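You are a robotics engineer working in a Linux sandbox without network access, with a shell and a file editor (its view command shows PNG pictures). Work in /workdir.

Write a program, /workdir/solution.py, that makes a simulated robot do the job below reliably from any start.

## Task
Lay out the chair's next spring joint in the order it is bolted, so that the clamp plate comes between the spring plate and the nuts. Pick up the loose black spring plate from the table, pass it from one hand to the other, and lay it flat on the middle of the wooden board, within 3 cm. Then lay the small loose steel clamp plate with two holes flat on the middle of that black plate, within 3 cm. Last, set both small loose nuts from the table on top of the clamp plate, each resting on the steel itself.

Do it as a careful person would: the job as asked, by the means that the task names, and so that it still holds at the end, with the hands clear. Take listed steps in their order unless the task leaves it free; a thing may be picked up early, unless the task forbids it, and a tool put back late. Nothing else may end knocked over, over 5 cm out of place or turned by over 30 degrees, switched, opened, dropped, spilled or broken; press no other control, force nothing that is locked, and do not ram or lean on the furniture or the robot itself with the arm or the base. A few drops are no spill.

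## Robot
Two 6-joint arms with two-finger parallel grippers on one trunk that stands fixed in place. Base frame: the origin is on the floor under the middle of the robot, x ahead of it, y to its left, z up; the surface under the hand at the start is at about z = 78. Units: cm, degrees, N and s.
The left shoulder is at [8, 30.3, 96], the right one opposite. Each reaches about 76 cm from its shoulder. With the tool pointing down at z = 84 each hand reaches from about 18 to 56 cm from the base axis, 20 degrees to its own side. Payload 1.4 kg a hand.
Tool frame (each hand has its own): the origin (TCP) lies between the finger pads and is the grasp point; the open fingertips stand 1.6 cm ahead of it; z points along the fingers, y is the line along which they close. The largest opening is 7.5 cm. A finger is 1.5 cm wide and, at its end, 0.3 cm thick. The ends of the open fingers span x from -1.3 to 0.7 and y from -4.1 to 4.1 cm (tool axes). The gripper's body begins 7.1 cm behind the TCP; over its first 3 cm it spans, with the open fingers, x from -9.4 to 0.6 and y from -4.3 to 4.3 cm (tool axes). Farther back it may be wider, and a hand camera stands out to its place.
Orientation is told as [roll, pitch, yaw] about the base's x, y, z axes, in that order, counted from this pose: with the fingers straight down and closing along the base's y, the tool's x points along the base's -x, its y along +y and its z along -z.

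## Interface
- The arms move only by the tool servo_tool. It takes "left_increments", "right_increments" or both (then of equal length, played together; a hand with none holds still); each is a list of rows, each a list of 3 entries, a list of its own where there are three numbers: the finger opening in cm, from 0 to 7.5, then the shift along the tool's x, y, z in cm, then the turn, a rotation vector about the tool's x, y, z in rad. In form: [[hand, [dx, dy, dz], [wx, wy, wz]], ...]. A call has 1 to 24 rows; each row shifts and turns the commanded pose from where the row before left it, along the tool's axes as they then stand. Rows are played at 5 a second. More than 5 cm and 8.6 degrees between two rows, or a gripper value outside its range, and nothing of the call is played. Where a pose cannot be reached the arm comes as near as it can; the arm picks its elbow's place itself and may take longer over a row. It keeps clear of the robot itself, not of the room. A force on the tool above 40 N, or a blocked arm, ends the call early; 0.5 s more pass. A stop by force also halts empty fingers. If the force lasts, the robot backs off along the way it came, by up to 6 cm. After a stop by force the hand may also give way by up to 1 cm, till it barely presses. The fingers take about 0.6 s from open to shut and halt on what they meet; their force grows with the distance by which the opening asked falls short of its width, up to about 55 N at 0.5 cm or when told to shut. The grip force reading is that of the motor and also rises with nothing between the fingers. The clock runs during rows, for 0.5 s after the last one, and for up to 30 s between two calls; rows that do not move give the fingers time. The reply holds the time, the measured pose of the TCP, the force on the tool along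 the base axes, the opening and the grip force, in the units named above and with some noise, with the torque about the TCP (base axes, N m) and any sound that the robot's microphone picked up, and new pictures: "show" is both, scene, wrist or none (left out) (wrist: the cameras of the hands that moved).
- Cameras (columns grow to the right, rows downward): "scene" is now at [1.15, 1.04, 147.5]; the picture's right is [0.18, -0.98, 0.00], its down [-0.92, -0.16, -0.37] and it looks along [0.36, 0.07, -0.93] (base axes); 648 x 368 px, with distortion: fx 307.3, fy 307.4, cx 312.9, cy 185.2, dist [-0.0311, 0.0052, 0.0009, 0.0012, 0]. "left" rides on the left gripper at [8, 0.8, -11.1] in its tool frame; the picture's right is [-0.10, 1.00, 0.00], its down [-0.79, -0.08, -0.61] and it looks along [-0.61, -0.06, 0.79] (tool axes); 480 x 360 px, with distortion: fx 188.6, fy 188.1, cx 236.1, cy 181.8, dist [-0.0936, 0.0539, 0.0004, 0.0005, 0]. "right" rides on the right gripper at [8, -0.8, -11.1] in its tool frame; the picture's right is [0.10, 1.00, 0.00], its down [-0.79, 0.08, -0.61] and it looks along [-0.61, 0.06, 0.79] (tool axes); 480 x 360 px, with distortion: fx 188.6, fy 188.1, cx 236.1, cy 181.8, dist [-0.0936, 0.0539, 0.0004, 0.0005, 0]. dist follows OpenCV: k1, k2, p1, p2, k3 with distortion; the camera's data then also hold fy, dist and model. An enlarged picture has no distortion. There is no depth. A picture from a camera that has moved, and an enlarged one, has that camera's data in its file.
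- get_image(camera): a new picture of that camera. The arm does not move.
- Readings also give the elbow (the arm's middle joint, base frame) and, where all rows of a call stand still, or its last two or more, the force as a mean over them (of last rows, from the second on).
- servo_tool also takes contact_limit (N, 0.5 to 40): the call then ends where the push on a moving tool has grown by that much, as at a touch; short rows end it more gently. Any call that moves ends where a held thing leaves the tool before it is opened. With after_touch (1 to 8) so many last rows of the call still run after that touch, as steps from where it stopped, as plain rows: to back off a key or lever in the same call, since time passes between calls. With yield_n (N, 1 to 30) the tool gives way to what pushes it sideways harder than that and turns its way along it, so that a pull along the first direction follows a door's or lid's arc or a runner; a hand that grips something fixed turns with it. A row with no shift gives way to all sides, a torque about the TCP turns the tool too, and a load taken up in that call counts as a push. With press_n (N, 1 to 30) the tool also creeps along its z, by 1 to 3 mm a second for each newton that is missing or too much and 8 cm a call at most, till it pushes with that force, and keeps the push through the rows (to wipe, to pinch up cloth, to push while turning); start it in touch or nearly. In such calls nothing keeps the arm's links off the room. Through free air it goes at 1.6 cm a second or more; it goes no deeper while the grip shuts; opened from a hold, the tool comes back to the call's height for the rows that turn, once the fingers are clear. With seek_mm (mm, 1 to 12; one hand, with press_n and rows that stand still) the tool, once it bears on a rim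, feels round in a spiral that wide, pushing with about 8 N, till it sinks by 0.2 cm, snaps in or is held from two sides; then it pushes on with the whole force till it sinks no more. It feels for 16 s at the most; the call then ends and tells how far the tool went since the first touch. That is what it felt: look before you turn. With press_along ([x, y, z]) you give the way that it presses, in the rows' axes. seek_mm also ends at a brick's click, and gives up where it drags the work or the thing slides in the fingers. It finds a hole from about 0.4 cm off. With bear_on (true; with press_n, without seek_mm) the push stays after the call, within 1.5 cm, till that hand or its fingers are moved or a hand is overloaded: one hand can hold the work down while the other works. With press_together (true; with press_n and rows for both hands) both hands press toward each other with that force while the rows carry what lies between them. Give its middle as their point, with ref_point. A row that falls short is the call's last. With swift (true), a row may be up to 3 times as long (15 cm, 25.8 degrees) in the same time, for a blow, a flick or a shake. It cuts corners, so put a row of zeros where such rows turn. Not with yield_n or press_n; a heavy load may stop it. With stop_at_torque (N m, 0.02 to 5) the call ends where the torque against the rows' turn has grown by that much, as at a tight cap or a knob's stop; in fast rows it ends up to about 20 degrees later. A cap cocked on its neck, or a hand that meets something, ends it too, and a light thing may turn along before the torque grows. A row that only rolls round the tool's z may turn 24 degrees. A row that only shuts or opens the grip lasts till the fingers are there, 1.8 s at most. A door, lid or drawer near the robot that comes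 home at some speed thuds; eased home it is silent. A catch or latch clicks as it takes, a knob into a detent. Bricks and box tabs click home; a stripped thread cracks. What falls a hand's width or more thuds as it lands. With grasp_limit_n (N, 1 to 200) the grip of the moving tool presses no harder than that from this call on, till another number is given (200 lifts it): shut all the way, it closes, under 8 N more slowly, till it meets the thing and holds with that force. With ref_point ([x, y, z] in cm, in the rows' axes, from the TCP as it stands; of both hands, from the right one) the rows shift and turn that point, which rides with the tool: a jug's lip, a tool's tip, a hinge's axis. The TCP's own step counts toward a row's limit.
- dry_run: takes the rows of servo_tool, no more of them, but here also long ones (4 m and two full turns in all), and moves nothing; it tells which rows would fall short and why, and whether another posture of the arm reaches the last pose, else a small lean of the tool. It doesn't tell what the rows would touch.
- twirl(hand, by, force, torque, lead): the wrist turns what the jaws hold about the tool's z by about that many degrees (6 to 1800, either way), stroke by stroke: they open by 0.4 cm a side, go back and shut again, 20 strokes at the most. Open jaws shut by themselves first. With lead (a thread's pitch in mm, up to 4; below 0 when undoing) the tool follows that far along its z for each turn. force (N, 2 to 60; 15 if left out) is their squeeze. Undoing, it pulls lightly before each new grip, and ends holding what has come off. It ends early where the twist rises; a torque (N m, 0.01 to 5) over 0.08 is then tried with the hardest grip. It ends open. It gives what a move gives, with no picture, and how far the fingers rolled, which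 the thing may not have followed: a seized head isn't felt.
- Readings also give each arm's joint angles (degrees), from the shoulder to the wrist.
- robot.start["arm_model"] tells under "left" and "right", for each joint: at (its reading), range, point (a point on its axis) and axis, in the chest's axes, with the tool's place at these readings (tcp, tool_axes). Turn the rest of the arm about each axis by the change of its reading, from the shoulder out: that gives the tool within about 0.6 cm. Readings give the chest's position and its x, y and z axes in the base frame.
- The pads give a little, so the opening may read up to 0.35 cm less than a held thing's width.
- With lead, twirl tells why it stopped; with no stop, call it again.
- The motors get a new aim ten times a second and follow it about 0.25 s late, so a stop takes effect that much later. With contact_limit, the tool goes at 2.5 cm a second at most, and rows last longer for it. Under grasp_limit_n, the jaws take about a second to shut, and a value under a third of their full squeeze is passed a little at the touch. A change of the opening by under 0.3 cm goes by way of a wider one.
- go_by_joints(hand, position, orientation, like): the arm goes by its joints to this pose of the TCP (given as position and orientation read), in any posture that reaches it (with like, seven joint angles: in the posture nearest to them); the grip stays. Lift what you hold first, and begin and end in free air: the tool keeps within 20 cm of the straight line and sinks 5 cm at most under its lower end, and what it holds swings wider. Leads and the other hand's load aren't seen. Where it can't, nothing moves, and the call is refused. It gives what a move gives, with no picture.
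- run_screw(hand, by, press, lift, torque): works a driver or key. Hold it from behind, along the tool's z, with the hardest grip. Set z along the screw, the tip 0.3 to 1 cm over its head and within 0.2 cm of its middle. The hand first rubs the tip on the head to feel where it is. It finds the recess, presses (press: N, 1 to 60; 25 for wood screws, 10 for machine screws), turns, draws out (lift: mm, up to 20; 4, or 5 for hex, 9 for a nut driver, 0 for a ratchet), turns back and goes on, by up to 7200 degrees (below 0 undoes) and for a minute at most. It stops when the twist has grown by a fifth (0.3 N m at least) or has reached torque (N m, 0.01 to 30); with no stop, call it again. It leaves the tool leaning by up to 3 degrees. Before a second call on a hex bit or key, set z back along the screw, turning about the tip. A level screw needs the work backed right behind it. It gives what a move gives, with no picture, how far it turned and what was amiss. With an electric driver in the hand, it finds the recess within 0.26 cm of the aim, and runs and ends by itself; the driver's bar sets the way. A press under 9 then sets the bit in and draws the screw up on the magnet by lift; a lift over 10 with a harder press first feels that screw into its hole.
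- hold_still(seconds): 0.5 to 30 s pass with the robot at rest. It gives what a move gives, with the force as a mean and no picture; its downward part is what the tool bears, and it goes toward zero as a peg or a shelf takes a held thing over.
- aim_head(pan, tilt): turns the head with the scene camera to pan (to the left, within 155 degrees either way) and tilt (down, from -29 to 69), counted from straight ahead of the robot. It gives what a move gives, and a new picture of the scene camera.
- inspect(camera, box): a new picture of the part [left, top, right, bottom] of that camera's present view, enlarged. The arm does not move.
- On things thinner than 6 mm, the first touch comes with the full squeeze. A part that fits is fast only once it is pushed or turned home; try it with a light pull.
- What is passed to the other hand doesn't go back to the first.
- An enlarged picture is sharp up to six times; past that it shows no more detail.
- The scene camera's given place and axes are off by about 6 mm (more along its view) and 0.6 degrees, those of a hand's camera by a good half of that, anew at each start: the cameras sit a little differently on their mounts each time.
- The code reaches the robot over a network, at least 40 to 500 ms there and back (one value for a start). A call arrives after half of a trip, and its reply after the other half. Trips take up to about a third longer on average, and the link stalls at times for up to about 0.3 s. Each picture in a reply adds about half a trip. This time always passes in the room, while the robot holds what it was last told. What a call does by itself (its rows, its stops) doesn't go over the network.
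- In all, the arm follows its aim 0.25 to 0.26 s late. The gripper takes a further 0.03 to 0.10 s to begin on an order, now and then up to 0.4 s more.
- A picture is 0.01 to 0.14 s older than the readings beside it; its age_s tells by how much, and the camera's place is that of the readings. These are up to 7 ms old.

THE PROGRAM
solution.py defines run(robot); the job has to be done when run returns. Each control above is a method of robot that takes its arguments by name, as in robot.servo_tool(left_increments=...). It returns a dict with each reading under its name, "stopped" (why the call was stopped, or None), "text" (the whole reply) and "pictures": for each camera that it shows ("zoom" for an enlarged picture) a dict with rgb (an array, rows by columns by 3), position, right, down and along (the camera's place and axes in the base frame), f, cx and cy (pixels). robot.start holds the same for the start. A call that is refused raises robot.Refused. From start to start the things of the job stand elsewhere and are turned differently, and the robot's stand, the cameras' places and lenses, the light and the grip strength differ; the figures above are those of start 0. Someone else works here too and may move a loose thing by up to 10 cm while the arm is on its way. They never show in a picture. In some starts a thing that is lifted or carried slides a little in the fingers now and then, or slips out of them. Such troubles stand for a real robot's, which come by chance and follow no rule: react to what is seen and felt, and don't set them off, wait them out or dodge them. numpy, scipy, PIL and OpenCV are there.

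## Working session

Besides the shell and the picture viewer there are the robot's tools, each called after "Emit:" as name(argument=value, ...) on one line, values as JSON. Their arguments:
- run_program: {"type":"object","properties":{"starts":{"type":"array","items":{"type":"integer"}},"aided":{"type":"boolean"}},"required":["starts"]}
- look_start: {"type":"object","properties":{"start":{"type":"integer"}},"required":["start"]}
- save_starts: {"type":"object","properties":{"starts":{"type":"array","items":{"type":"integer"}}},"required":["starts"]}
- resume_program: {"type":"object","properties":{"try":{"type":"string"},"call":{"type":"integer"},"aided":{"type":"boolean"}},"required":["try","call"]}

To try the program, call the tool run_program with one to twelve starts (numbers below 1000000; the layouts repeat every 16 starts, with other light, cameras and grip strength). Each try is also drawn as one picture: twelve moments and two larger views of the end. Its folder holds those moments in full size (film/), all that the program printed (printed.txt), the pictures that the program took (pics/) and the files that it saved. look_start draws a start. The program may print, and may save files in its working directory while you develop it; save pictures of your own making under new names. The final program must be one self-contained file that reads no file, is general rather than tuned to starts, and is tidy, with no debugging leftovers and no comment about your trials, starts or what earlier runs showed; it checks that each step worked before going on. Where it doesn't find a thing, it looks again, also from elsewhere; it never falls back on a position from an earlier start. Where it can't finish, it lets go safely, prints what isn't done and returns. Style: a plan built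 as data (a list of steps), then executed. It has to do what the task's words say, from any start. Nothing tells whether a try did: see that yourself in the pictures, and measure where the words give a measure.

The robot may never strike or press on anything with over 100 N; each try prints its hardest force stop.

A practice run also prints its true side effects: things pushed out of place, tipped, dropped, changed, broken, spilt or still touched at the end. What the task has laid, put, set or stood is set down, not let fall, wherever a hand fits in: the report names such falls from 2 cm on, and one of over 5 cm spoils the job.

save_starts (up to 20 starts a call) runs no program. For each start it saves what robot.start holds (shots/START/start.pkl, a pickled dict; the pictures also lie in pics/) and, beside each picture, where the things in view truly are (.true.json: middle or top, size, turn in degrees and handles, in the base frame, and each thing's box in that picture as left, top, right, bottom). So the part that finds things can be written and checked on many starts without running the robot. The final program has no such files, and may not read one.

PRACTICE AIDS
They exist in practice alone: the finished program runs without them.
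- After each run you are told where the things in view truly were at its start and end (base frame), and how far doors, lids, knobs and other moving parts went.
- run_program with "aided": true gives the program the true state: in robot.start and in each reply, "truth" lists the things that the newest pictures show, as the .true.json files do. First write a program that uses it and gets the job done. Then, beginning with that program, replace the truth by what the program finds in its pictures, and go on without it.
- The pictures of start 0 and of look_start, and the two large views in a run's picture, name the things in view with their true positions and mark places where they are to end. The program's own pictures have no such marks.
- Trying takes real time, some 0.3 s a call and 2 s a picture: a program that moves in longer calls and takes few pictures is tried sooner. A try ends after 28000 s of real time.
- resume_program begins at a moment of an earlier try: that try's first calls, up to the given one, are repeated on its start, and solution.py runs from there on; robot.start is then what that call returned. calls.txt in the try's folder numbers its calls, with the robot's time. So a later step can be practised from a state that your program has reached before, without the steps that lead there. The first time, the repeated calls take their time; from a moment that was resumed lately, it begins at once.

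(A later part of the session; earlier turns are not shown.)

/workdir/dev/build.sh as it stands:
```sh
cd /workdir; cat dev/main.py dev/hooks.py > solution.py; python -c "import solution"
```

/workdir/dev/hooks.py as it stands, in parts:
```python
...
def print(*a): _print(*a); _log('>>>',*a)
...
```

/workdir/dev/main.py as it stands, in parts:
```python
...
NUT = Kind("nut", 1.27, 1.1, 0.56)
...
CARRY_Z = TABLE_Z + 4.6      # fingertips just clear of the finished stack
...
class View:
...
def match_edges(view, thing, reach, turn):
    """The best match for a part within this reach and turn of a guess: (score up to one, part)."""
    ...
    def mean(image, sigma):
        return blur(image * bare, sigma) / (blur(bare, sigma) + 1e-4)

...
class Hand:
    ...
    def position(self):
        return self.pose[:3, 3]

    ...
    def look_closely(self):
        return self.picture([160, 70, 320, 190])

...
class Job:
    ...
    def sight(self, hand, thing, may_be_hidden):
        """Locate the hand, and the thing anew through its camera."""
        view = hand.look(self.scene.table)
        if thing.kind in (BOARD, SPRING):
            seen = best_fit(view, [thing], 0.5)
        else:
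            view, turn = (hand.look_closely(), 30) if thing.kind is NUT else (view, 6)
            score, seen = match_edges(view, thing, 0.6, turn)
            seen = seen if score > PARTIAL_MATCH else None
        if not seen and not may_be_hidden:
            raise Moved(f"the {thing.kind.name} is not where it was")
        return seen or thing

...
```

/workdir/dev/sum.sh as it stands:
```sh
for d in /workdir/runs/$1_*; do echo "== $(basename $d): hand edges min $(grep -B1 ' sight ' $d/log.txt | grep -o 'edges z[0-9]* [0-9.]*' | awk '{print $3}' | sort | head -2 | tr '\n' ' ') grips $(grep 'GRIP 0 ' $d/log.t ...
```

```bash
cd /workdir && cp dev/main.py solution.py; sh dev/sum.sh 024; grep -h FINGERS runs/024_*/log.txt; sed -n '/l FINGERS/,$p' runs/024_start777771/log.txt | grep -v '      fit\|look\|edges' | sed 's/ amp p.*//; s/lag \[[^]]*\]//' | cut -c1-170 | head -60
```

```text
== 024_start109: hand edges min  grips r5.77 l0.0 l5.82 
== 024_start777771: hand edges min  grips r5.78 l0.0 l0.01 l5.83 
   !! ["left hand out of reach, approached as far as the arm can: row 1 (row 1: the arm can't take that pose from this posture; short by 0.0 cm and 4.0 degrees)"]
    z6 r FINGERS True 0.182 [-6.24 -1.05 11.3 ]
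    z12 l FINGERS True 0.138 [-7.47  1.05 12.22]
    z6 r FINGERS True 0.169 [-6.22 -1.06 11.3 ]
    z12 l FINGERS True 0.187 [-7.44  0.59 13.32]
    z12 l FINGERS True 0.187 [-7.44  0.59 13.32]
      truth ing p[41.3, 3.3, 82.6]91/2
  #34 t61.0 l go [40.66 16.39 87.18][  0.  -40.  -89.6] err [-0.14  0.35  0.07]  F [-8.0, -1.3, -0.3] w 7.52 mx 48.2
  #35 t62.8 l go [40.69 12.39 85.68][  0.  -40.  -89.6] err [0.19 0.16 0.5 ]  F [-0.3, 1.5, 2.0] w 7.52 mx 48.3
      truth ing p[41.3, 3.4, 82.6]91/2
  #37 t66.7 l go [41.13  8.86 83.52][ -1.4 -46.  -88.9] err [ 0.12  0.13 -0.14]  F [0.4, 0.2, 1.1] w 7.52 mx 48.7
      truth ing p[41.3, 3.4, 82.6]91/2
  #39 t69.0 l go [41.11  8.05 82.83][ -1.  -45.9 -89. ] err [0.03 0.4  0.23]  F [1.0, 4.5, 3.0] w 7.51 mx 48.5
      truth ing p[41.2, 2.9, 82.4]91/3
  #41 t71.7 l go [41.03  7.06 81.38][ -1.6 -46.9 -88.9] err [0.27 0.09 0.5 ]  F [-0.7, 5.7, 4.2] w 7.52 mx 48.8
  #42 t73.1 l go [41.03  7.06 81.38][ -1.6 -46.9 -88.9] err [ 0.29 -0.06  0.31]  F [0.9, 6.4, 5.7] w 7.51 mx 48.6
  #43 t74.4 l go [41.03  7.06 81.38][ -1.6 -46.9 -88.9] err [ 0.29 -0.21  0.12]  F [2.8, 5.9, 4.5] w 7.51 mx 48.4
  #44 l GRIP 0 w 0.0 N 39.6 [39.75  6.78 80.82][ -3.2 -47.9 -87.9]
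  #45 l GRIP 7.5 w 7.44 N 0.0 [40.11  7.36 81.11][ -3.9 -48.9 -86.5]
      truth ing p[40.7, 1.6, 81.2]91/6
  #47 t82.0 l go [40.06 14.68 85.79][  0.  -40.  -89.3] err [-0.41 -0.08 -0.56]  F [0.3, -0.8, -1.6] w 7.46 mx 47.8
  #48 t83.8 l go [40.11 10.68 84.29][  0.  -40.  -89.3] err [-0.01  0.17  0.18]  F [-2.0, 1.0, 1.2] w 7.46 mx 47.6
      truth ing p[41.1, 2.5, 81.5]90/4
  #50 t87.3 l go [41.01  7.9  82.26][ -2.9 -52.2 -88.1] err [ 0.21 -0.15  0.19]  F [0.0, -0.7, 3.1] w 7.46 mx 49.1
      truth ing p[41.1, 2.5, 81.5]90/4
  #52 t89.6 l go [40.91  7.05 81.63][ -2.3 -52.2 -88.3] err [0.15 0.18 0.04]  F [0.3, 0.5, 2.0] w 7.46 mx 48.8
      truth ing p[41.1, 2.5, 81.6]90/4
  #54 t92.1 l go [40.89  6.23 80.54][ -1.6 -52.4 -88.4] err [0.36 0.38 0.76]  F [0.4, 5.7, 4.8] w 7.48 mx 48.5
  #55 t93.7 l go [40.89  6.23 80.54][ -1.6 -52.4 -88.4] err [ 0.37 -0.12  0.44]  F [1.5, 6.1, 5.0] w 7.48 mx 48.3
  #56 t95.0 l go [40.89  6.23 80.54][ -1.6 -52.4 -88.4] err [ 0.39 -0.31  0.39]  F [4.3, 4.9, 4.2] w 7.47 mx 48.0
  #57 l GRIP 0 w 0.01 N 39.4 [39.98  5.47 80.67][ -1.3 -55.2 -89.4]
   !! ["left hand out of reach, approached as far as the arm can: row 1 (row 1: the arm can't take that pose from this posture; short by 0.0 cm and 4.0 degrees)"]
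  #58 l GRIP 7.5 w 7.48 N 0.0 [40.63  5.84 81.09][ -1.  -56.5 -88.9]
      truth ing p[40.7, 1.7, 81.1]91/8
  #60 t102.7 l go [39.98 14.73 85.77][ -0.  -40.  -89.3] err [-0.29  0.18 -1.1 ]  F [-3.2, -0.9, -3.0] w 7.49 mx 48.3
  #61 t104.4 l go [40.03 10.73 84.27][ -0.  -40.  -89.3] err [0.04 0.3  0.22]  F [-1.4, 0.8, -0.5] w 7.49 mx 47.4
      truth ing p[40.7, 2.9, 81.6]91/6
  #63 t108.0 l go [40.52  8.86 82.14][ -4.1 -53.6 -86.4] err [ 0.61 -0.14  0.76]  F [-2.4, -0.5, 2.1] w 7.49 mx 48.9
      truth ing p[40.7, 2.9, 81.6]91/6
  #65 t110.5 l go [40.47  8.01 81.54][ -3.4 -53.5 -86.6] err [ 0.09  0.13 -0.06]  F [0.6, 1.1, 0.9] w 7.49 mx 47.9
      truth ing p[40.7, 3.0, 81.6]91/6
  #67 t113.2 l go [40.54  7.15 80.5 ][ -4.  -53.8 -86.4] err [0.49 0.21 0.54]  F [-0.5, 3.4, 2.2] w 7.48 mx 48.2
  #68 t114.5 l go [40.54  7.15 80.5 ][ -4.  -53.8 -86.4] err [0.37 0.01 0.35]  F [3.1, 3.3, 3.2] w 7.48 mx 48.0
  #69 t115.9 l go [40.54  7.15 80.5 ][ -4.  -53.8 -86.4] err [ 0.35 -0.01  0.34]  F [1.8, 3.7, 3.9] w 7.47 mx 48.0
  #70 l GRIP 0 w 5.83 N 50.9 [40.67  7.05 80.71][  0.4 -55.1 -89.5]
  #71 r GRIP 7.5 w 7.47 N 0.2 [40.05  0.29 80.38][  3.4 -34.6  88. ]
  #72 t123.4 r go [39.88 -4.71 82.38][  3.4 -34.6  88. ] err [ 0.23  0.35 -0.44]  F [3.7, 2.0, -0.9] w 7.47 mx 48.0
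  #73 t127.8 r go [ 24. -47.  94.][  0. -10.   0.] err [ 0.01  0.28 -0.22]  F [0.0, 0.5, -0.2] w 7.47 mx 30.8
  GRASP left 195 48 4.0735738599839255
  #75 t130.2 l go [43.84  8.39 82.6 ][  0.  -48.  -75.4] err [-0.11  0.48 -0.39]  F [3.3, 0.4, -2.5] w 5.83 mx 47.3
      truth ing p[44.8, 4.1, 82.2]105/3
    sight board[44.81  4.36 78.9 ][ 0.   0.  88.9]
  #77 t132.7 l go [43.83  8.31 80.8 ][  0.  -48.  -76.1] err [0.03 0.32 0.57]  F [-3.6, 0.8, 0.1] w 5.83 mx 47.4
      truth ing p[45.0, 3.9, 81.4]104/3
    sight board[44.81  4.35 78.9 ][ 0.  0. 89.]
  #79 t134.9 l go [43.83  8.31 81.23][  0. -48. -76.] err [ 0.01 -0.11  0.15]  F [-4.2, 1.7, 0.3] w 5.83 mx 47.2
  #80 t137.0 l go [43.83  8.31 80.3 ][  0. -48. -76.] err [ 0.48 -0.27  0.41]  F [0.5, 1.1, 1.3] w 5.83 mx 47.4
  #81 t139.2 l go [43.83  8.31 79.8 ][  0. -48. -76.] err [ 0.45 -0.18  0.27]  F [1.0, 0.5, 1.3] w 5.83 mx 47.0
  #82 t140.9 l go [43.83  8.31 79.8 ][  0. -48. -76.] err [ 0.47 -0.16  0.16]  F [1.9, -0.1, 2.1] w 5.83 mx 46.8
  #83 l GRIP 7.1 w 7.15 N 0.1 [44.2   7.98 80.01][  3.8 -49.1 -78.9]
  #84 t144.7 l go [44.2   7.98 82.9 ][  3.8 -49.1 -78.9] err [ 0.18  0.1  -0.07]  F [-0.5, 0.5, -2.0] w 7.15 mx 46.9
  #85 t149.0 l go [24. 47. 94.][  0. -10.   0.] err [0.21 0.15 0.1 ]  F [-2.4, -3.9, -3.0] w 7.15 mx 30.5
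SURVEY z31 0.5 board[44.86  4.44 78.9 ][ 0.  -0.  89.7] spring plate[45.02  3.63 80.1 ][  0.   -0.  102.7] clamp plate[36.46 17.18 78.2 ][ 0.  0. 90.] nut[44.93 24.39 78.
```

```bash
cd /workdir && cp dev/main.py dev/main_v024.py && sh dev/build.sh
```

```text
(no output)
```

Emit:
run_program(starts=[11003,22727,35117,47650,58309,61994,86420,93585,123456,234574,345679,456793])

```text
start 11003: the program ran to its end; ended at 233 s after 151 calls; force stops 0; side effects: none; picture: runs/025_start11003/film.png
truly, at the start (base frame, cm): new spring plate middle [42.1, -30.2, 78.3], turned 0.0 degrees; backing board top [45.0, 4.0, 79.8], turned -90.0 degrees; loose clamp plate middle [36.5, 16.7, 78.2], turned 0.0 degrees; combination spanner middle [72.0, -9.2, 78.3], turned -172.0 degrees; drill battery middle [71.4, -16.9, 80.8], turned 87.0 degrees
truly, at the end (base frame, cm): new spring plate middle [45.0, 4.0, 80.1], turned 120.0 degrees; backing board top [45.0, 4.0, 79.8], turned -90.0 degrees; loose clamp plate middle [45.1, 3.8, 80.6], turned 45.0 degrees; upper rear outer nut middle [44.3, 4.5, 81.1], turned -105.0 degrees; upper rear inner nut middle [46.0, 2.9, 81.1], turned -82.0 degrees
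truly, parts that move: drill trigger slides from 0 (shut) to 8 (open) mm: -0 at the start, -0 to -0 on the way, -0 at the end; release button of the drill battery slides from 0 (shut) to 2 (open) mm: -0 at the start, -0 to -0 on the way, -0 at the end; drill chuck turns from 0 (shut) to 360 (open) degrees: -0 at the start, -0 to -0 on the way, -0 at the end; drill direction switch slides from -4 (shut) to 4 (open) mm: -3.5 at the start, -3.5 to -3.5 on the way, -3.5 at the end
pass the spring plate over and lay it on the board
lay the clamp plate on the spring plate
set the first nut on the clamp plate
set the second nut on the clamp plate

start 22727: the program ran to its end; ended at 220 s after 154 calls; force stops 0; side effects: none; picture: runs/025_start22727/film.png
truly, at the start (base frame, cm): new spring plate middle [46.5, -20.4, 78.3], turned 0.0 degrees; backing board top [50.0, -1.0, 79.8], turned -90.0 degrees; loose clamp plate middle [41.1, 15.8, 78.2], turned 0.0 degrees
truly, at the end (base frame, cm): new spring plate middle [49.6, -1.1, 80.1], turned 120.0 degrees; backing board top [50.0, -1.0, 79.8], turned -90.0 degrees; loose clamp plate middle [49.7, -1.3, 80.6], turned 30.0 degrees; upper rear outer nut middle [48.9, -0.2, 81.1], turned -120.0 degrees; upper rear inner nut middle [50.1, -2.2, 81.1], turned -120.0 degrees
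truly, parts that move: release button of the drill battery slides from 0 (shut) to 2 (open) mm: -0 at the start, -0 to -0 on the way, -0 at the end; drill trigger slides from 0 (shut) to 8 (open) mm: -0 at the start, -0 to -0 on the way, -0 at the end; drill direction switch slides from -4 (shut) to 4 (open) mm: -3.5 at the start, -3.5 to -3.5 on the way, -3.5 at the end; drill chuck turns from 0 (shut) to 360 (open) degrees: -0 at the start, -0 to -0 on the way, -0 at the end
pass the spring plate over and lay it on the board
lay the clamp plate on the spring plate
set the first nut on the clamp plate
set the second nut on the clamp plate

start 35117: the program ran to its end; ended at 261 s after 156 calls; force stops 0; side effects: none; picture: runs/025_start35117/film.png
truly, at the start (base frame, cm): new spring plate middle [41.1, -23.7, 78.3], turned 0.0 degrees; backing board top [45.0, -1.0, 79.8], turned -90.0 degrees; loose clamp plate middle [37.0, 13.3, 78.2], turned 0.0 degrees
truly, at the end (base frame, cm): new spring plate middle [45.2, -1.1, 80.1], turned 104.0 degrees; backing board top [45.0, -1.0, 79.8], turned -90.0 degrees; loose clamp plate middle [45.3, -1.8, 80.6], turned 28.0 degrees; upper rear outer nut middle [44.7, -0.7, 81.1], turned -120.0 degrees; upper rear inner nut middle [45.7, -2.7, 81.1], turned -121.0 degrees
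truly, parts that move: drill trigger slides from 0 (shut) to 8 (open) mm: -0 at the start, -0 to -0 on the way, -0 at the end; release button of the drill battery slides from 0 (shut) to 2 (open) mm: -0 at the start, -0 to -0 on the way, -0 at the end; drill chuck turns from 0 (shut) to 360 (open) degrees: -0 at the start, -0 to -0 on the way, -0 at the end; drill direction switch slides from -4 (shut) to 4 (open) mm: -3.5 at the start, -3.5 to -3.5 on the way, -3.5 at the end
pass the spring plate over and lay it on the board
lay the clamp plate on the spring plate
set the first nut on the clamp plate
set the second nut on the clamp plate

start 47650: the program ran to its end; ended at 210 s after 158 calls; force stops 0; side effects: none; picture: runs/025_start47650/film.png
truly, at the start (base frame, cm): new spring plate middle [48.1, -37.3, 78.3], turned 0.0 degrees; backing board top [50.0, 4.0, 79.8], turned -90.0 degrees; loose clamp plate middle [43.0, 18.0, 78.2], turned 0.0 degrees
truly, at the end (base frame, cm): new spring plate middle [50.2, 3.6, 80.1], turned 120.0 degrees; backing board top [50.0, 4.0, 79.8], turned -90.0 degrees; loose clamp plate middle [50.2, 3.3, 80.6], turned 45.0 degrees; upper rear outer nut middle [49.2, 4.2, 81.1], turned -105.0 degrees; upper rear inner nut middle [50.9, 2.6, 81.1], turned -105.0 degrees
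truly, parts that move: release button of the drill battery slides from 0 (shut) to 2 (open) mm: -0 at the start, -0 to -0 on the way, -0 at the end; drill chuck turns from 0 (shut) to 360 (open) degrees: -0 at the start, -0 to -0 on the way, -0 at the end; drill trigger slides from 0 (shut) to 8 (open) mm: -0 at the start, -0 to -0 on the way, -0 at the end; drill direction switch slides from -4 (shut) to 4 (open) mm: -3.5 at the start, -3.5 to -3.5 on the way, -3.5 at the end
pass the spring plate over and lay it on the board
lay the clamp plate on the spring plate
set the first nut on the clamp plate
set the second nut on the clamp plate

start 58309: the program ran to its end; ended at 238 s after 153 calls; force stops 0; side effects: none; picture: runs/025_start58309/film.png
truly, at the start (base frame, cm): new spring plate middle [42.5, -28.9, 78.3], turned 0.0 degrees; backing board top [45.0, 9.0, 79.8], turned -90.0 degrees; loose clamp plate middle [36.6, 21.5, 78.2], turned 0.0 degrees
truly, at the end (base frame, cm): new spring plate middle [45.0, 8.9, 80.1], turned 120.0 degrees; backing board top [45.0, 9.0, 79.8], turned -90.0 degrees; loose clamp plate middle [45.0, 8.8, 80.6], turned 44.0 degrees; upper rear outer nut middle [44.1, 9.6, 81.1], turned -104.0 degrees; upper rear inner nut middle [45.8, 7.9, 81.1], turned -107.0 degrees
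truly, parts that move: release button of the drill battery slides from 0 (shut) to 2 (open) mm: -0 at the start, -0 to -0 on the way, -0 at the end; drill trigger slides from 0 (shut) to 8 (open) mm: -0 at the start, -0 to -0 on the way, -0 at the end; drill chuck turns from 0 (shut) to 360 (open) degrees: -0 at the start, -0 to -0 on the way, -0 at the end; drill direction switch slides from -4 (shut) to 4 (open) mm: -3.5 at the start, -3.5 to -3.5 on the way, -3.5 at the end
pass the spring plate over and lay it on the board
lay the clamp plate on the spring plate
set the first nut on the clamp plate
set the second nut on the clamp plate

start 61994: the program ran to its end; ended at 239 s after 154 calls; force stops 0; side effects: none; picture: runs/025_start61994/film.png
truly, at the start (base frame, cm): new spring plate middle [43.7, -19.7, 78.3], turned 0.0 degrees; backing board top [45.0, -1.0, 79.8], turned -90.0 degrees; loose clamp plate middle [38.0, 13.0, 78.2], turned 0.0 degrees
truly, at the end (base frame, cm): new spring plate middle [45.0, -0.9, 80.1], turned 105.0 degrees; backing board top [45.0, -1.0, 79.8], turned -90.0 degrees; loose clamp plate middle [45.2, -1.2, 80.6], turned 30.0 degrees; upper rear outer nut middle [44.3, -0.1, 81.1], turned -121.0 degrees; upper rear inner nut middle [45.3, -1.9, 81.1], turned -119.0 degrees
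truly, parts that move: drill direction switch slides from -4 (shut) to 4 (open) mm: -3.5 at the start, -3.5 to -3.5 on the way, -3.5 at the end; release button of the drill battery slides from 0 (shut) to 2 (open) mm: -0 at the start, -0 to -0 on the way, -0 at the end; drill trigger slides from 0 (shut) to 8 (open) mm: -0 at the start, -0 to -0 on the way, -0 at the end; drill chuck turns from 0 (shut) to 360 (open) degrees: -0 at the start, -0 to -0 on the way, -0 at the end
pass the spring plate over and lay it on the board
lay the clamp plate on the spring plate
set the first nut on the clamp plate
set the second nut on the clamp plate

start 86420: the program ran to its end; ended at 209 s after 157 calls; force stops 0; side effects: none; picture: runs/025_start86420/film.png
truly, at the start (base frame, cm): new spring plate middle [46.5, -32.1, 78.3], turned 0.0 degrees; backing board top [50.0, 4.0, 79.8], turned -90.0 degrees; loose clamp plate middle [41.1, 17.9, 78.2], turned 0.0 degrees
truly, at the end (base frame, cm): new spring plate middle [49.8, 4.2, 80.1], turned 119.0 degrees; backing board top [50.0, 4.0, 79.8], turned -90.0 degrees; loose clamp plate middle [49.7, 3.9, 80.6], turned 45.0 degrees; upper rear outer nut middle [48.6, 4.9, 81.1], turned -104.0 degrees; upper rear inner nut middle [50.3, 3.2, 81.1], turned -106.0 degrees
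truly, parts that move: drill trigger slides from 0 (shut) to 8 (open) mm: -0 at the start, -0 to -0 on the way, -0 at the end; release button of the drill battery slides from 0 (shut) to 2 (open) mm: -0 at the start, -0 to -0 on the way, -0 at the end; drill direction switch slides from -4 (shut) to 4 (open) mm: -3.5 at the start, -3.5 to -3.5 on the way, -3.5 at the end; drill chuck turns from 0 (shut) to 360 (open) degrees: -0 at the start, -0 to -0 on the way, -0 at the end
pass the spring plate over and lay it on the board
lay the clamp plate on the spring plate
set the first nut on the clamp plate
set the second nut on the clamp plate

start 93585: the program ran to its end; ended at 193 s after 154 calls; force stops 0; side effects: none; picture: runs/025_start93585/film.png
truly, at the start (base frame, cm): new spring plate middle [35.7, -25.7, 78.3], turned 0.0 degrees; backing board top [40.0, 4.0, 79.8], turned -90.0 degrees; loose clamp plate middle [33.5, 21.0, 78.2], turned 0.0 degrees; combination spanner middle [67.0, -9.2, 78.3], turned -172.0 degrees; drill battery middle [66.4, -16.9, 80.8], turned 87.0 degrees
truly, at the end (base frame, cm): new spring plate middle [39.9, 4.3, 80.1], turned 105.0 degrees; backing board top [40.0, 4.0, 79.8], turned -90.0 degrees; loose clamp plate middle [39.9, 4.1, 80.6], turned 29.0 degrees; upper rear outer nut middle [39.0, 5.1, 81.1], turned -121.0 degrees; upper rear inner nut middle [40.2, 3.2, 81.1], turned -138.0 degrees; combination spanner middle [59.5, 65.0, 78.3], turned -78.0 degrees
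truly, parts that move: drill trigger slides from 0 (shut) to 8 (open) mm: -0 at the start, -0 to -0 on the way, -0 at the end; release button of the drill battery slides from 0 (shut) to 2 (open) mm: -0 at the start, -0 to -0 on the way, -0 at the end; drill chuck turns from 0 (shut) to 360 (open) degrees: -0 at the start, -0 to -0 on the way, -0 at the end; drill direction switch slides from -4 (shut) to 4 (open) mm: -3.5 at the start, -3.5 to -3.5 on the way, -3.5 at the end
pass the spring plate over and lay it on the board
lay the clamp plate on the spring plate
set the first nut on the clamp plate
set the second nut on the clamp plate

start 123456: the program ran to its end; ended at 208 s after 155 calls; force stops 0; side effects: none; picture: runs/025_start123456/film.png
truly, at the start (base frame, cm): new spring plate middle [36.9, -15.1, 78.3], turned 0.0 degrees; backing board top [40.0, 9.0, 79.8], turned -90.0 degrees; loose clamp plate middle [31.3, 21.2, 78.2], turned 0.0 degrees; combination spanner middle [67.0, -4.2, 78.3], turned -172.0 degrees; drill battery middle [66.4, -11.9, 80.8], turned 87.0 degrees
truly, at the end (base frame, cm): new spring plate middle [40.1, 3.8, 80.1], turned 119.0 degrees; backing board top [40.2, 3.7, 79.8], turned -90.0 degrees; loose clamp plate middle [40.2, 3.4, 80.6], turned 30.0 degrees; upper rear outer nut middle [39.4, 4.3, 81.1], turned -121.0 degrees; upper rear inner nut middle [40.3, 2.4, 81.1], turned -121.0 degrees
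truly, parts that move: drill direction switch slides from -4 (shut) to 4 (open) mm: -3.5 at the start, -3.5 to -3.5 on the way, -3.5 at the end; release button of the drill battery slides from 0 (shut) to 2 (open) mm: -0 at the start, -0 to -0 on the way, -0 at the end; drill trigger slides from 0 (shut) to 8 (open) mm: -0 at the start, -0 to -0 on the way, -0 at the end; drill chuck turns from 0 (shut) to 360 (open) degrees: -0 at the start, -0 to -0 on the way, -0 at the end
pass the spring plate over and lay it on the board
lay the clamp plate on the spring plate
set the first nut on the clamp plate
set the second nut on the clamp plate

start 234574: the program ran to its end; ended at 217 s after 164 calls; force stops 0; side effects: none; picture: runs/025_start234574/film.png
truly, at the start (base frame, cm): new spring plate middle [36.6, -40.1, 78.3], turned 0.0 degrees; backing board top [40.0, -1.0, 79.8], turned -90.0 degrees; loose clamp plate middle [32.5, 16.8, 78.2], turned 0.0 degrees
truly, at the end (base frame, cm): new spring plate middle [40.0, -0.9, 80.1], turned 105.0 degrees; backing board top [40.0, -1.0, 79.8], turned -90.0 degrees; loose clamp plate middle [40.0, -1.1, 80.6], turned 30.0 degrees; upper rear outer nut middle [39.3, -0.1, 81.1], turned -120.0 degrees; upper rear inner nut middle [40.1, -1.6, 81.1], turned -119.0 degrees; combination spanner middle [59.5, 60.0, 78.3], turned -78.0 degrees
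truly, parts that move: drill trigger slides from 0 (shut) to 8 (open) mm: -0 at the start, -0 to -0 on the way, -0 at the end; drill chuck turns from 0 (shut) to 360 (open) degrees: -0 at the start, -0 to -0 on the way, -0 at the end; release button of the drill battery slides from 0 (shut) to 2 (open) mm: -0 at the start, -0 to -0 on the way, -0 at the end; drill direction switch slides from -4 (shut) to 4 (open) mm: -3.5 at the start, -3.5 to -3.5 on the way, -3.5 at the end
pass the spring plate over and lay it on the board
lay the clamp plate on the spring plate
set the first nut on the clamp plate
  setback: the nut is not where it was
set the first nut on the clamp plate
set the second nut on the clamp plate

start 345679: the program ran to its end; ended at 237 s after 151 calls; force stops 0; side effects: none; picture: runs/025_start345679/film.png
truly, at the start (base frame, cm): new spring plate middle [43.3, -27.5, 78.3], turned 0.0 degrees; backing board top [45.0, 4.0, 79.8], turned -90.0 degrees; loose clamp plate middle [37.8, 19.9, 78.2], turned 0.0 degrees; combination spanner middle [72.0, -9.2, 78.3], turned -172.0 degrees; drill battery middle [71.4, -16.9, 80.8], turned 87.0 degrees
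truly, at the end (base frame, cm): new spring plate middle [45.0, 3.9, 80.1], turned 120.0 degrees; backing board top [45.0, 4.0, 79.8], turned -90.0 degrees; loose clamp plate middle [45.0, 3.5, 80.6], turned 30.0 degrees; upper rear outer nut middle [44.4, 4.4, 81.1], turned -121.0 degrees; upper rear inner nut middle [45.6, 2.4, 81.1], turned -121.0 degrees
truly, parts that move: release button of the drill battery slides from 0 (shut) to 2 (open) mm: -0 at the start, -0 to -0 on the way, -0 at the end; drill trigger slides from 0 (shut) to 8 (open) mm: -0 at the start, -0 to -0 on the way, -0 at the end; drill direction switch slides from -4 (shut) to 4 (open) mm: -3.5 at the start, -3.5 to -3.5 on the way, -3.5 at the end; drill chuck turns from 0 (shut) to 360 (open) degrees: -0 at the start, -0 to -0 on the way, -0 at the end
pass the spring plate over and lay it on the board
lay the clamp plate on the spring plate
set the first nut on the clamp plate
set the second nut on the clamp plate

start 456793: the program ran to its end; ended at 268 s after 171 calls; force stops 0; side effects: none; picture: runs/025_start456793/film.png
truly, at the start (base frame, cm): new spring plate middle [41.2, -41.9, 78.3], turned 0.0 degrees; backing board top [45.0, -1.0, 79.8], turned -90.0 degrees; loose clamp plate middle [36.4, 15.1, 78.2], turned 0.0 degrees
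truly, at the end (base frame, cm): new spring plate middle [51.7, -3.4, 80.1], turned 136.0 degrees; backing board top [51.6, -3.1, 79.8], turned -90.0 degrees; loose clamp plate middle [51.9, -3.7, 80.6], turned 61.0 degrees; upper rear outer nut middle [50.6, -3.1, 81.1], turned -90.0 degrees; upper rear inner nut middle [52.2, -4.0, 81.1], turned -90.0 degrees; combination spanner middle [64.5, 60.0, 78.3], turned -78.0 degrees
truly, parts that move: drill trigger slides from 0 (shut) to 8 (open) mm: -0 at the start, -0 to -0 on the way, -0 at the end; release button of the drill battery slides from 0 (shut) to 2 (open) mm: -0 at the start, -0 to -0 on the way, -0 at the end; drill chuck turns from 0 (shut) to 360 (open) degrees: -0 at the start, -0 to -0 on the way, -0 at the end; drill direction switch slides from -4 (shut) to 4 (open) mm: -3.5 at the start, -3.5 to -3.5 on the way, -3.5 at the end
pass the spring plate over and lay it on the board
lay the clamp plate on the spring plate
set the first nut on the clamp plate
set the second nut on the clamp plate
```

```bash
cd /workdir && cp dev/main.py solution.py; sh dev/sum.sh 025
```

```text
== 025_start11003: hand edges min 0.44 0.48  grips r5.81 l5.84 l2.25 l1.02 l1.13 
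== 025_start123456: hand edges min 0.52 0.55  grips r5.81 l5.85 l2.28 l1.0 l0.99 
== 025_start22727: hand edges min 0.44 0.53  grips r5.79 l5.84 l2.25 l1.01 l0.98 
== 025_start234574: hand edges min 0.54 0.54  grips r5.81 l5.82 l2.28 l0.99 l0.98 
>>>   setback: the nut is not where it was
== 025_start345679: hand edges min 0.46 0.55  grips r5.79 l5.84 l2.27 l1.0 l1.01 
== 025_start35117: hand edges min 0.48 0.50  grips r5.78 l5.82 l2.27 l1.03 l1.01 
== 025_start456793: hand edges min 0.56 0.58  grips r5.79 l5.83 l2.26 l0.99 l0.98 
== 025_start47650: hand edges min 0.43 0.44  grips r5.76 l5.82 l2.26 l1.03 l0.97 
== 025_start58309: hand edges min 0.50 0.54  grips r5.83 l5.85 l2.25 l1.0 l0.96 
== 025_start61994: hand edges min 0.57 0.61  grips r5.77 l5.81 l2.22 l0.99 l0.97 
== 025_start86420: hand edges min 0.52 0.56  grips r5.81 l5.86 l2.28 l1.0 l1.0 
== 025_start93585: hand edges min 0.48 0.58  grips r5.78 l5.86 l2.26 l0.99 l1.12 
```

```bash
cd /workdir; for s in 11003 93585; do sed -n '/>>> set the second/,/GRIP 0/p' runs/025_start$s/log.txt | grep 'edges\|GRASP\|GRIP' | cut -c1-130; grep SURVEY runs/025_start$s/log.txt | tail -2 | head -1 | grep -o 'nut.*'; done; grep -c 'FINGERS True' runs/025_*/log.txt | cut -d: -f2 | tr '\n' ' '
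```

```text
  GRASP left 300 40 0.05
      edges z50 0.53 nut[48.97 20.08 78.28][ 0.  0. 35.]
      edges z52 0.55 nut[49.02 20.13 78.28][ 0.  0. 35.]
      edges z54 0.48 nut[48.97 20.03 78.28][0. 0. 5.]
  #134 l GRIP 0 w 1.13 N 50.6 [48.99 20.02 78.09][  0.7 -40.2 -55.5]
nut[48.97 19.98 78.28][ 0.  0. 25.] nut[43.41  5.47 81.08][ 0.  0. 15.]
  GRASP left 0 40 0.05
      edges z50 0.66 nut[44.49 19.67 78.28][  0.   0. -30.]
      edges z52 0.58 nut[44.49 19.67 78.28][  0.   0. -30.]
      edges z54 0.48 nut[44.44 19.62 78.28][  0.   0. -10.]
  #136 l GRIP 0 w 1.12 N 53.0 [44.64 19.51 78.07][ -0.3 -41.5  -9.9]
nut[44.49 19.57 78.28][  0.   0. -25.] nut[38.44  5.72 81.08][0. 0. 0.]
2 2 2 2 2 2 2 2 2 2 2 2 
```

```bash
cd /workdir && python - <<'E'
import re,glob,numpy as np
rows=[]
for f in sorted(glob.glob('runs/01[238]_*/log.txt')+glob.glob('runs/025_*/log.txt')+glob.glob('runs/011_*/log.txt')):
    L=open(f).read().split('\n'); cur=None
    for l in L:
        if l.startswith('SURVEY'): sv=[(np.array(a.split(),float),float(b.split()[2])) for a,b in re.findall(r'nut\[([^]]*)\]\[([^]]*)\]',l)]
        if l.startswith('>>> set'): cur=[]
        if 'GRASP' in l and cur==[]: lean=int(l.split()[3])
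        m=re.match(r'\s+sight nut\[([^]]*)\]\[([^]]*)\]',l)
        if m and cur is not None: cur.append(float(m[2].split()[2])); pos=np.array(m[1].split(),float)
        if 'GRIP 0' in l and cur and len(cur)==3:
            s=min(sv,key=lambda t:np.linalg.norm(t[0]-pos))[1]
            rows.append([lean]+[(y-30+30)%60-30 for y in [s]+cur]+[float(l.split()[5])]); cur=None
R=np.array(rows); print(len(R))
for lean in sorted(set(R[:,0])):
    r=R[R[:,0]==lean]; print(lean,len(r),'rms survey,1,2,3',np.sqrt((r[:,1:5]**2).mean(0)).round(1),'>=15:',(np.abs(r[:,1:5])>=15).sum(0))
print(R[(np.abs(R[:,1:5])>=15).any(1)])
E
```

```text
96
30.0 47 rms survey,1,2,3 [6.6 6.3 6.7 6.9] >=15: [2 2 3 4]
40.0 49 rms survey,1,2,3 [7.1 5.2 6.1 7.7] >=15: [3 2 2 5]
[[ 40.     0.     0.     0.   -20.     1.01]
 [ 40.   -25.   -25.   -30.   -25.     1.  ]
 [ 40.   -10.    -5.   -10.   -25.     0.96]
 [ 30.   -25.   -25.   -30.   -30.     1.02]
 [ 40.   -10.    15.     5.     5.     0.97]
 [ 30.    25.    25.    20.    20.     1.  ]
 [ 30.   -10.   -10.   -15.   -15.     1.  ]
 [ 40.    15.     0.     0.     0.     1.02]
 [ 40.    20.     5.     0.     0.     1.01]
 [ 40.    -5.     5.     5.   -25.     1.13]
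 [ 40.     0.     5.   -25.     0.     0.98]
 [ 30.     0.     5.     0.   -15.     1.  ]
 [ 40.     5.     0.     0.    20.     1.12]]
```

```bash
cd /workdir && python - <<'E'
s=open('dev/main.py').read()
a='''            view, turn = (hand.look_closely(), 30) if thing.kind is NUT else (view, 6)
            score, seen = match_edges(view, thing, 0.6, turn)
'''
b='''            turn = 30 if thing.kind is NUT and hand.position[2] > CARRY_Z else 6      # flats show best from high up
            score, seen = match_edges(hand.look_closely() if thing.kind is NUT else view, thing, 0.6, turn)
'''
assert s.count(a)==1
open('dev/main.py','w').write(s.replace(a,b))
E
awk 'length>120' dev/main.py; cp dev/main.py dev/main_v026.py; cp dev/main.py solution.py; python -c "import solution"
```

```text
(no output)
```

Emit:
run_program(starts=[16803,27206,38408,49612,160811,272013,383207,494405,605610,716802,828014,939201])

```text
start 16803: the program ran to its end; ended at 196 s after 154 calls; force stops 0; side effects: none; picture: runs/026_start16803/film.png
truly, at the start (base frame, cm): new spring plate middle [42.0, -36.4, 78.3], turned 0.0 degrees; backing board top [45.0, 4.0, 79.8], turned -90.0 degrees; loose clamp plate middle [37.0, 20.5, 78.2], turned 0.0 degrees; drill battery middle [71.4, -16.9, 80.8], turned 87.0 degrees; combination spanner middle [72.0, -9.2, 78.3], turned -172.0 degrees
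truly, at the end (base frame, cm): new spring plate middle [45.2, 3.5, 80.1], turned 119.0 degrees; backing board top [45.0, 4.0, 79.8], turned -90.0 degrees; loose clamp plate middle [45.1, 3.4, 80.6], turned 44.0 degrees; upper rear outer nut middle [44.2, 3.9, 81.1], turned -106.0 degrees; upper rear inner nut middle [45.6, 2.6, 81.1], turned -105.0 degrees
truly, parts that move: drill trigger slides from 0 (shut) to 8 (open) mm: -0 at the start, -0 to -0 on the way, -0 at the end; release button of the drill battery slides from 0 (shut) to 2 (open) mm: -0 at the start, -0 to -0 on the way, -0 at the end; drill chuck turns from 0 (shut) to 360 (open) degrees: -0 at the start, -0 to -0 on the way, -0 at the end; drill direction switch slides from -4 (shut) to 4 (open) mm: -3.5 at the start, -3.5 to -3.5 on the way, -3.5 at the end
pass the spring plate over and lay it on the board
lay the clamp plate on the spring plate
set the first nut on the clamp plate
set the second nut on the clamp plate

start 27206: the program ran to its end; ended at 205 s after 163 calls; force stops 0; side effects: none; picture: runs/026_start27206/film.png
truly, at the start (base frame, cm): new spring plate middle [37.7, -17.8, 78.3], turned 0.0 degrees; backing board top [40.0, 4.0, 79.8], turned -90.0 degrees; loose clamp plate middle [32.2, 21.9, 78.2], turned 0.0 degrees; combination spanner middle [67.0, -9.2, 78.3], turned -172.0 degrees; drill battery middle [66.4, -16.9, 80.8], turned 87.0 degrees
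truly, at the end (base frame, cm): new spring plate middle [40.3, 3.7, 80.1], turned 105.0 degrees; backing board top [40.0, 4.0, 79.8], turned -90.0 degrees; loose clamp plate middle [40.3, 3.6, 80.6], turned 29.0 degrees; upper rear outer nut middle [39.6, 4.5, 81.1], turned -119.0 degrees; upper rear inner nut middle [40.8, 2.5, 81.1], turned -120.0 degrees; combination spanner middle [59.5, 65.0, 78.3], turned -78.0 degrees
truly, parts that move: drill trigger slides from 0 (shut) to 8 (open) mm: -0 at the start, -0 to -0 on the way, -0 at the end; drill direction switch slides from -4 (shut) to 4 (open) mm: -3.5 at the start, -3.5 to -3.5 on the way, -3.5 at the end; release button of the drill battery slides from 0 (shut) to 2 (open) mm: -0 at the start, -0 to -0 on the way, -0 at the end; drill chuck turns from 0 (shut) to 360 (open) degrees: -0 at the start, -0 to -0 on the way, -0 at the end
pass the spring plate over and lay it on the board
lay the clamp plate on the spring plate
set the first nut on the clamp plate
set the second nut on the clamp plate
  setback: the nut is not where it was
set the second nut on the clamp plate

start 38408: the program ran to its end; ended at 191 s after 153 calls; force stops 0; side effects: none; picture: runs/026_start38408/film.png
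truly, at the start (base frame, cm): new spring plate middle [38.4, -23.5, 78.3], turned 0.0 degrees; backing board top [40.0, 4.0, 79.8], turned -90.0 degrees; loose clamp plate middle [32.8, 21.8, 78.2], turned 0.0 degrees
truly, at the end (base frame, cm): new spring plate middle [40.2, 3.8, 80.1], turned 104.0 degrees; backing board top [40.0, 4.0, 79.8], turned -90.0 degrees; loose clamp plate middle [40.1, 3.7, 80.6], turned 29.0 degrees; upper rear outer nut middle [39.6, 4.8, 81.1], turned -121.0 degrees; upper rear inner nut middle [40.4, 3.1, 81.1], turned -123.0 degrees; combination spanner middle [59.5, 65.0, 78.3], turned -78.0 degrees
truly, parts that move: drill direction switch slides from -4 (shut) to 4 (open) mm: -3.5 at the start, -3.5 to -3.5 on the way, -3.5 at the end; release button of the drill battery slides from 0 (shut) to 2 (open) mm: -0 at the start, -0 to -0 on the way, -0 at the end; drill trigger slides from 0 (shut) to 8 (open) mm: -0 at the start, -0 to -0 on the way, -0 at the end; drill chuck turns from 0 (shut) to 360 (open) degrees: -0 at the start, -0 to -0 on the way, -0 at the end
pass the spring plate over and lay it on the board
lay the clamp plate on the spring plate
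set the first nut on the clamp plate
set the second nut on the clamp plate

start 49612: the program ran to its end; ended at 197 s after 155 calls; force stops 0; side effects: none; picture: runs/026_start49612/film.png
truly, at the start (base frame, cm): new spring plate middle [45.8, -31.6, 78.3], turned 0.0 degrees; backing board top [50.0, 4.0, 79.8], turned -90.0 degrees; loose clamp plate middle [41.4, 18.3, 78.2], turned 0.0 degrees
truly, at the end (base frame, cm): new spring plate middle [49.9, 3.9, 80.1], turned 120.0 degrees; backing board top [50.0, 4.0, 79.8], turned -90.0 degrees; loose clamp plate middle [49.8, 3.7, 80.6], turned 45.0 degrees; upper rear outer nut middle [48.9, 4.5, 81.1], turned -105.0 degrees; upper rear inner nut middle [50.6, 2.9, 81.1], turned -105.0 degrees
truly, parts that move: drill trigger slides from 0 (shut) to 8 (open) mm: -0 at the start, -0 to -0 on the way, -0 at the end; drill direction switch slides from -4 (shut) to 4 (open) mm: -3.5 at the start, -3.5 to -3.5 on the way, -3.5 at the end; release button of the drill battery slides from 0 (shut) to 2 (open) mm: -0 at the start, -0 to -0 on the way, -0 at the end; drill chuck turns from 0 (shut) to 360 (open) degrees: -0 at the start, -0 to -0 on the way, -0 at the end
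pass the spring plate over and lay it on the board
lay the clamp plate on the spring plate
set the first nut on the clamp plate
set the second nut on the clamp plate

start 160811: the program ran to its end; ended at 196 s after 151 calls; force stops 0; side effects: none; picture: runs/026_start160811/film.png
truly, at the start (base frame, cm): new spring plate middle [42.1, -30.2, 78.3], turned 0.0 degrees; backing board top [45.0, 4.0, 79.8], turned -90.0 degrees; loose clamp plate middle [36.5, 16.7, 78.2], turned 0.0 degrees
truly, at the end (base frame, cm): new spring plate middle [45.3, 4.5, 80.1], turned 103.0 degrees; backing board top [45.0, 4.0, 79.8], turned -90.0 degrees; loose clamp plate middle [45.3, 4.1, 80.6], turned 44.0 degrees; upper rear outer nut middle [44.3, 4.9, 81.1], turned -106.0 degrees; upper rear inner nut middle [45.9, 3.3, 81.1], turned -107.0 degrees
truly, parts that move: drill trigger slides from 0 (shut) to 8 (open) mm: -0 at the start, -0 to -0 on the way, -0 at the end; release button of the drill battery slides from 0 (shut) to 2 (open) mm: -0 at the start, -0 to -0 on the way, -0 at the end; drill chuck turns from 0 (shut) to 360 (open) degrees: -0 at the start, -0 to -0 on the way, -0 at the end; drill direction switch slides from -4 (shut) to 4 (open) mm: -3.5 at the start, -3.5 to -3.5 on the way, -3.5 at the end
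pass the spring plate over and lay it on the board
lay the clamp plate on the spring plate
set the first nut on the clamp plate
set the second nut on the clamp plate

start 272013: the program ran to its end; ended at 220 s after 152 calls; force stops 0; side effects: none; picture: runs/026_start272013/film.png
truly, at the start (base frame, cm): new spring plate middle [41.1, -23.7, 78.3], turned 0.0 degrees; backing board top [45.0, -1.0, 79.8], turned -90.0 degrees; loose clamp plate middle [37.0, 13.3, 78.2], turned 0.0 degrees; combination spanner middle [72.0, -14.2, 78.3], turned -172.0 degrees; drill battery middle [71.4, -21.9, 80.8], turned 87.0 degrees
truly, at the end (base frame, cm): new spring plate middle [45.2, -1.0, 80.1], turned 105.0 degrees; backing board top [45.0, -1.0, 79.8], turned -90.0 degrees; loose clamp plate middle [45.3, -1.2, 80.6], turned 31.0 degrees; upper rear outer nut middle [45.0, -0.9, 81.1], turned -122.0 degrees; upper rear inner nut middle [46.1, -2.8, 81.1], turned -119.0 degrees
truly, parts that move: drill trigger slides from 0 (shut) to 8 (open) mm: -0 at the start, -0 to -0 on the way, -0 at the end; release button of the drill battery slides from 0 (shut) to 2 (open) mm: -0 at the start, -0 to -0 on the way, -0 at the end; drill chuck turns from 0 (shut) to 360 (open) degrees: -0 at the start, -0 to -0 on the way, -0 at the end; drill direction switch slides from -4 (shut) to 4 (open) mm: -3.5 at the start, -3.5 to -3.5 on the way, -3.5 at the end
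pass the spring plate over and lay it on the board
lay the clamp plate on the spring plate
set the first nut on the clamp plate
set the second nut on the clamp plate

start 383207: the program ran to its end; ended at 196 s after 156 calls; force stops 0; side effects: none; picture: runs/026_start383207/film.png
truly, at the start (base frame, cm): new spring plate middle [46.5, -20.4, 78.3], turned 0.0 degrees; backing board top [50.0, -1.0, 79.8], turned -90.0 degrees; loose clamp plate middle [41.1, 15.8, 78.2], turned 0.0 degrees
truly, at the end (base frame, cm): new spring plate middle [50.1, -1.0, 80.1], turned 105.0 degrees; backing board top [50.0, -1.0, 79.8], turned -90.0 degrees; loose clamp plate middle [50.1, -1.1, 80.6], turned 28.0 degrees; upper rear outer nut middle [49.4, -0.1, 81.1], turned -122.0 degrees; upper rear inner nut middle [50.5, -1.9, 81.1], turned -121.0 degrees
truly, parts that move: drill trigger slides from 0 (shut) to 8 (open) mm: -0 at the start, -0 to -0 on the way, -0 at the end; release button of the drill battery slides from 0 (shut) to 2 (open) mm: -0 at the start, -0 to -0 on the way, -0 at the end; drill direction switch slides from -4 (shut) to 4 (open) mm: -3.5 at the start, -3.5 to -3.5 on the way, -3.5 at the end; drill chuck turns from 0 (shut) to 360 (open) degrees: -0 at the start, -0 to -0 on the way, -0 at the end
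pass the spring plate over and lay it on the board
lay the clamp plate on the spring plate
set the first nut on the clamp plate
set the second nut on the clamp plate

start 494405: the program ran to its end; ended at 221 s after 148 calls; force stops 0; side effects: none; picture: runs/026_start494405/film.png
truly, at the start (base frame, cm): new spring plate middle [42.5, -28.9, 78.3], turned 0.0 degrees; backing board top [45.0, 9.0, 79.8], turned -90.0 degrees; loose clamp plate middle [36.6, 21.5, 78.2], turned 0.0 degrees
truly, at the end (base frame, cm): new spring plate middle [44.9, 9.1, 80.1], turned 120.0 degrees; backing board top [45.0, 9.0, 79.8], turned -90.0 degrees; loose clamp plate middle [44.9, 8.8, 80.6], turned 46.0 degrees; upper rear outer nut middle [43.8, 9.6, 81.1], turned -103.0 degrees; upper rear inner nut middle [45.5, 8.2, 81.1], turned -104.0 degrees
truly, parts that move: drill trigger slides from 0 (shut) to 8 (open) mm: -0 at the start, -0 to -0 on the way, -0 at the end; release button of the drill battery slides from 0 (shut) to 2 (open) mm: -0 at the start, -0 to -0 on the way, -0 at the end; drill chuck turns from 0 (shut) to 360 (open) degrees: -0 at the start, -0 to -0 on the way, -0 at the end; drill direction switch slides from -4 (shut) to 4 (open) mm: -3.5 at the start, -3.5 to -3.5 on the way, -3.5 at the end
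pass the spring plate over and lay it on the board
lay the clamp plate on the spring plate
set the first nut on the clamp plate
set the second nut on the clamp plate

start 605610: the program ran to its end; ended at 227 s after 151 calls; force stops 0; side effects: none; picture: runs/026_start605610/film.png
truly, at the start (base frame, cm): new spring plate middle [43.7, -19.7, 78.3], turned 0.0 degrees; backing board top [45.0, -1.0, 79.8], turned -90.0 degrees; loose clamp plate middle [38.0, 13.0, 78.2], turned 0.0 degrees
truly, at the end (base frame, cm): new spring plate middle [45.2, -1.0, 80.1], turned 104.0 degrees; backing board top [45.0, -1.0, 79.8], turned -90.0 degrees; loose clamp plate middle [45.4, -1.3, 80.6], turned 29.0 degrees; upper rear outer nut middle [44.9, -0.4, 81.1], turned -120.0 degrees; upper rear inner nut middle [45.7, -2.2, 81.1], turned -120.0 degrees
truly, parts that move: release button of the drill battery slides from 0 (shut) to 2 (open) mm: -0 at the start, -0 to -0 on the way, -0 at the end; drill trigger slides from 0 (shut) to 8 (open) mm: -0 at the start, -0 to -0 on the way, -0 at the end; drill direction switch slides from -4 (shut) to 4 (open) mm: -3.5 at the start, -3.5 to -3.5 on the way, -3.5 at the end; drill chuck turns from 0 (shut) to 360 (open) degrees: -0 at the start, -0 to -0 on the way, -0 at the end
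pass the spring plate over and lay it on the board
lay the clamp plate on the spring plate
set the first nut on the clamp plate
set the second nut on the clamp plate

start 716802: the program ran to its end; ended at 223 s after 155 calls; force stops 0; side effects: none; picture: runs/026_start716802/film.png
truly, at the start (base frame, cm): new spring plate middle [48.1, -37.3, 78.3], turned 0.0 degrees; backing board top [50.0, 4.0, 79.8], turned -90.0 degrees; loose clamp plate middle [43.0, 18.0, 78.2], turned 0.0 degrees
truly, at the end (base frame, cm): new spring plate middle [50.2, 3.7, 80.1], turned 119.0 degrees; backing board top [50.0, 4.0, 79.8], turned -90.0 degrees; loose clamp plate middle [50.3, 3.4, 80.6], turned 44.0 degrees; upper rear outer nut middle [49.5, 4.2, 81.1], turned -105.0 degrees; upper rear inner nut middle [50.9, 2.7, 81.1], turned -105.0 degrees
truly, parts that move: drill trigger slides from 0 (shut) to 8 (open) mm: -0 at the start, -0 to -0 on the way, -0 at the end; release button of the drill battery slides from 0 (shut) to 2 (open) mm: -0 at the start, -0 to -0 on the way, -0 at the end; drill chuck turns from 0 (shut) to 360 (open) degrees: -0 at the start, -0 to -0 on the way, -0 at the end; drill direction switch slides from -4 (shut) to 4 (open) mm: -3.5 at the start, -3.5 to -3.5 on the way, -3.5 at the end
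pass the spring plate over and lay it on the board
lay the clamp plate on the spring plate
set the first nut on the clamp plate
set the second nut on the clamp plate

start 828014: the program ran to its end; ended at 250 s after 166 calls; force stops 0; side effects: none; picture: runs/026_start828014/film.png
truly, at the start (base frame, cm): new spring plate middle [36.6, -40.1, 78.3], turned 0.0 degrees; backing board top [40.0, -1.0, 79.8], turned -90.0 degrees; loose clamp plate middle [32.5, 16.8, 78.2], turned 0.0 degrees
truly, at the end (base frame, cm): new spring plate middle [40.0, -0.9, 80.1], turned 105.0 degrees; backing board top [40.0, -1.0, 79.8], turned -90.0 degrees; loose clamp plate middle [39.8, -1.1, 80.6], turned 30.0 degrees; upper rear outer nut middle [40.4, -2.1, 81.1], turned -120.0 degrees; upper rear inner nut middle [39.3, 0.0, 81.1], turned -120.0 degrees; combination spanner middle [59.5, 60.0, 78.3], turned -78.0 degrees
truly, parts that move: drill trigger slides from 0 (shut) to 8 (open) mm: -0 at the start, -0 to -0 on the way, -0 at the end; release button of the drill battery slides from 0 (shut) to 2 (open) mm: -0 at the start, -0 to -0 on the way, -0 at the end; drill chuck turns from 0 (shut) to 360 (open) degrees: -0 at the start, -0 to -0 on the way, -0 at the end; drill direction switch slides from -4 (shut) to 4 (open) mm: -3.5 at the start, -3.5 to -3.5 on the way, -3.5 at the end
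pass the spring plate over and lay it on the board
lay the clamp plate on the spring plate
set the first nut on the clamp plate
  setback: the nut is not where it was
set the first nut on the clamp plate
set the second nut on the clamp plate

start 939201: the program ran to its end; ended at 239 s after 166 calls; force stops 0; side effects: none; picture: runs/026_start939201/film.png
truly, at the start (base frame, cm): new spring plate middle [35.7, -25.7, 78.3], turned 0.0 degrees; backing board top [40.0, 4.0, 79.8], turned -90.0 degrees; loose clamp plate middle [33.5, 21.0, 78.2], turned 0.0 degrees; combination spanner middle [67.0, -9.2, 78.3], turned -172.0 degrees; drill battery middle [66.4, -16.9, 80.8], turned 87.0 degrees; ball-pein hammer middle [68.2, 1.2, 79.3], turned -158.0 degrees
truly, at the end (base frame, cm): new spring plate middle [40.2, 4.2, 80.1], turned 105.0 degrees; backing board top [40.1, 4.0, 79.8], turned -90.0 degrees; loose clamp plate middle [40.2, 3.9, 80.6], turned 29.0 degrees; upper rear outer nut middle [39.3, 4.9, 81.1], turned -122.0 degrees; upper rear inner nut middle [40.5, 3.0, 81.1], turned -122.0 degrees; combination spanner middle [59.5, 65.0, 78.3], turned -78.0 degrees
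truly, parts that move: drill trigger slides from 0 (shut) to 8 (open) mm: -0 at the start, -0 to -0 on the way, -0 at the end; release button of the drill battery slides from 0 (shut) to 2 (open) mm: -0 at the start, -0 to -0 on the way, -0 at the end; drill direction switch slides from -4 (shut) to 4 (open) mm: -3.5 at the start, -3.5 to -3.5 on the way, -3.5 at the end; drill chuck turns from 0 (shut) to 360 (open) degrees: -0 at the start, -0 to -0 on the way, -0 at the end
pass the spring plate over and lay it on the board
lay the clamp plate on the spring plate
set the first nut on the clamp plate
set the second nut on the clamp plate
  setback: the nut is not where it was
set the second nut on the clamp plate
```

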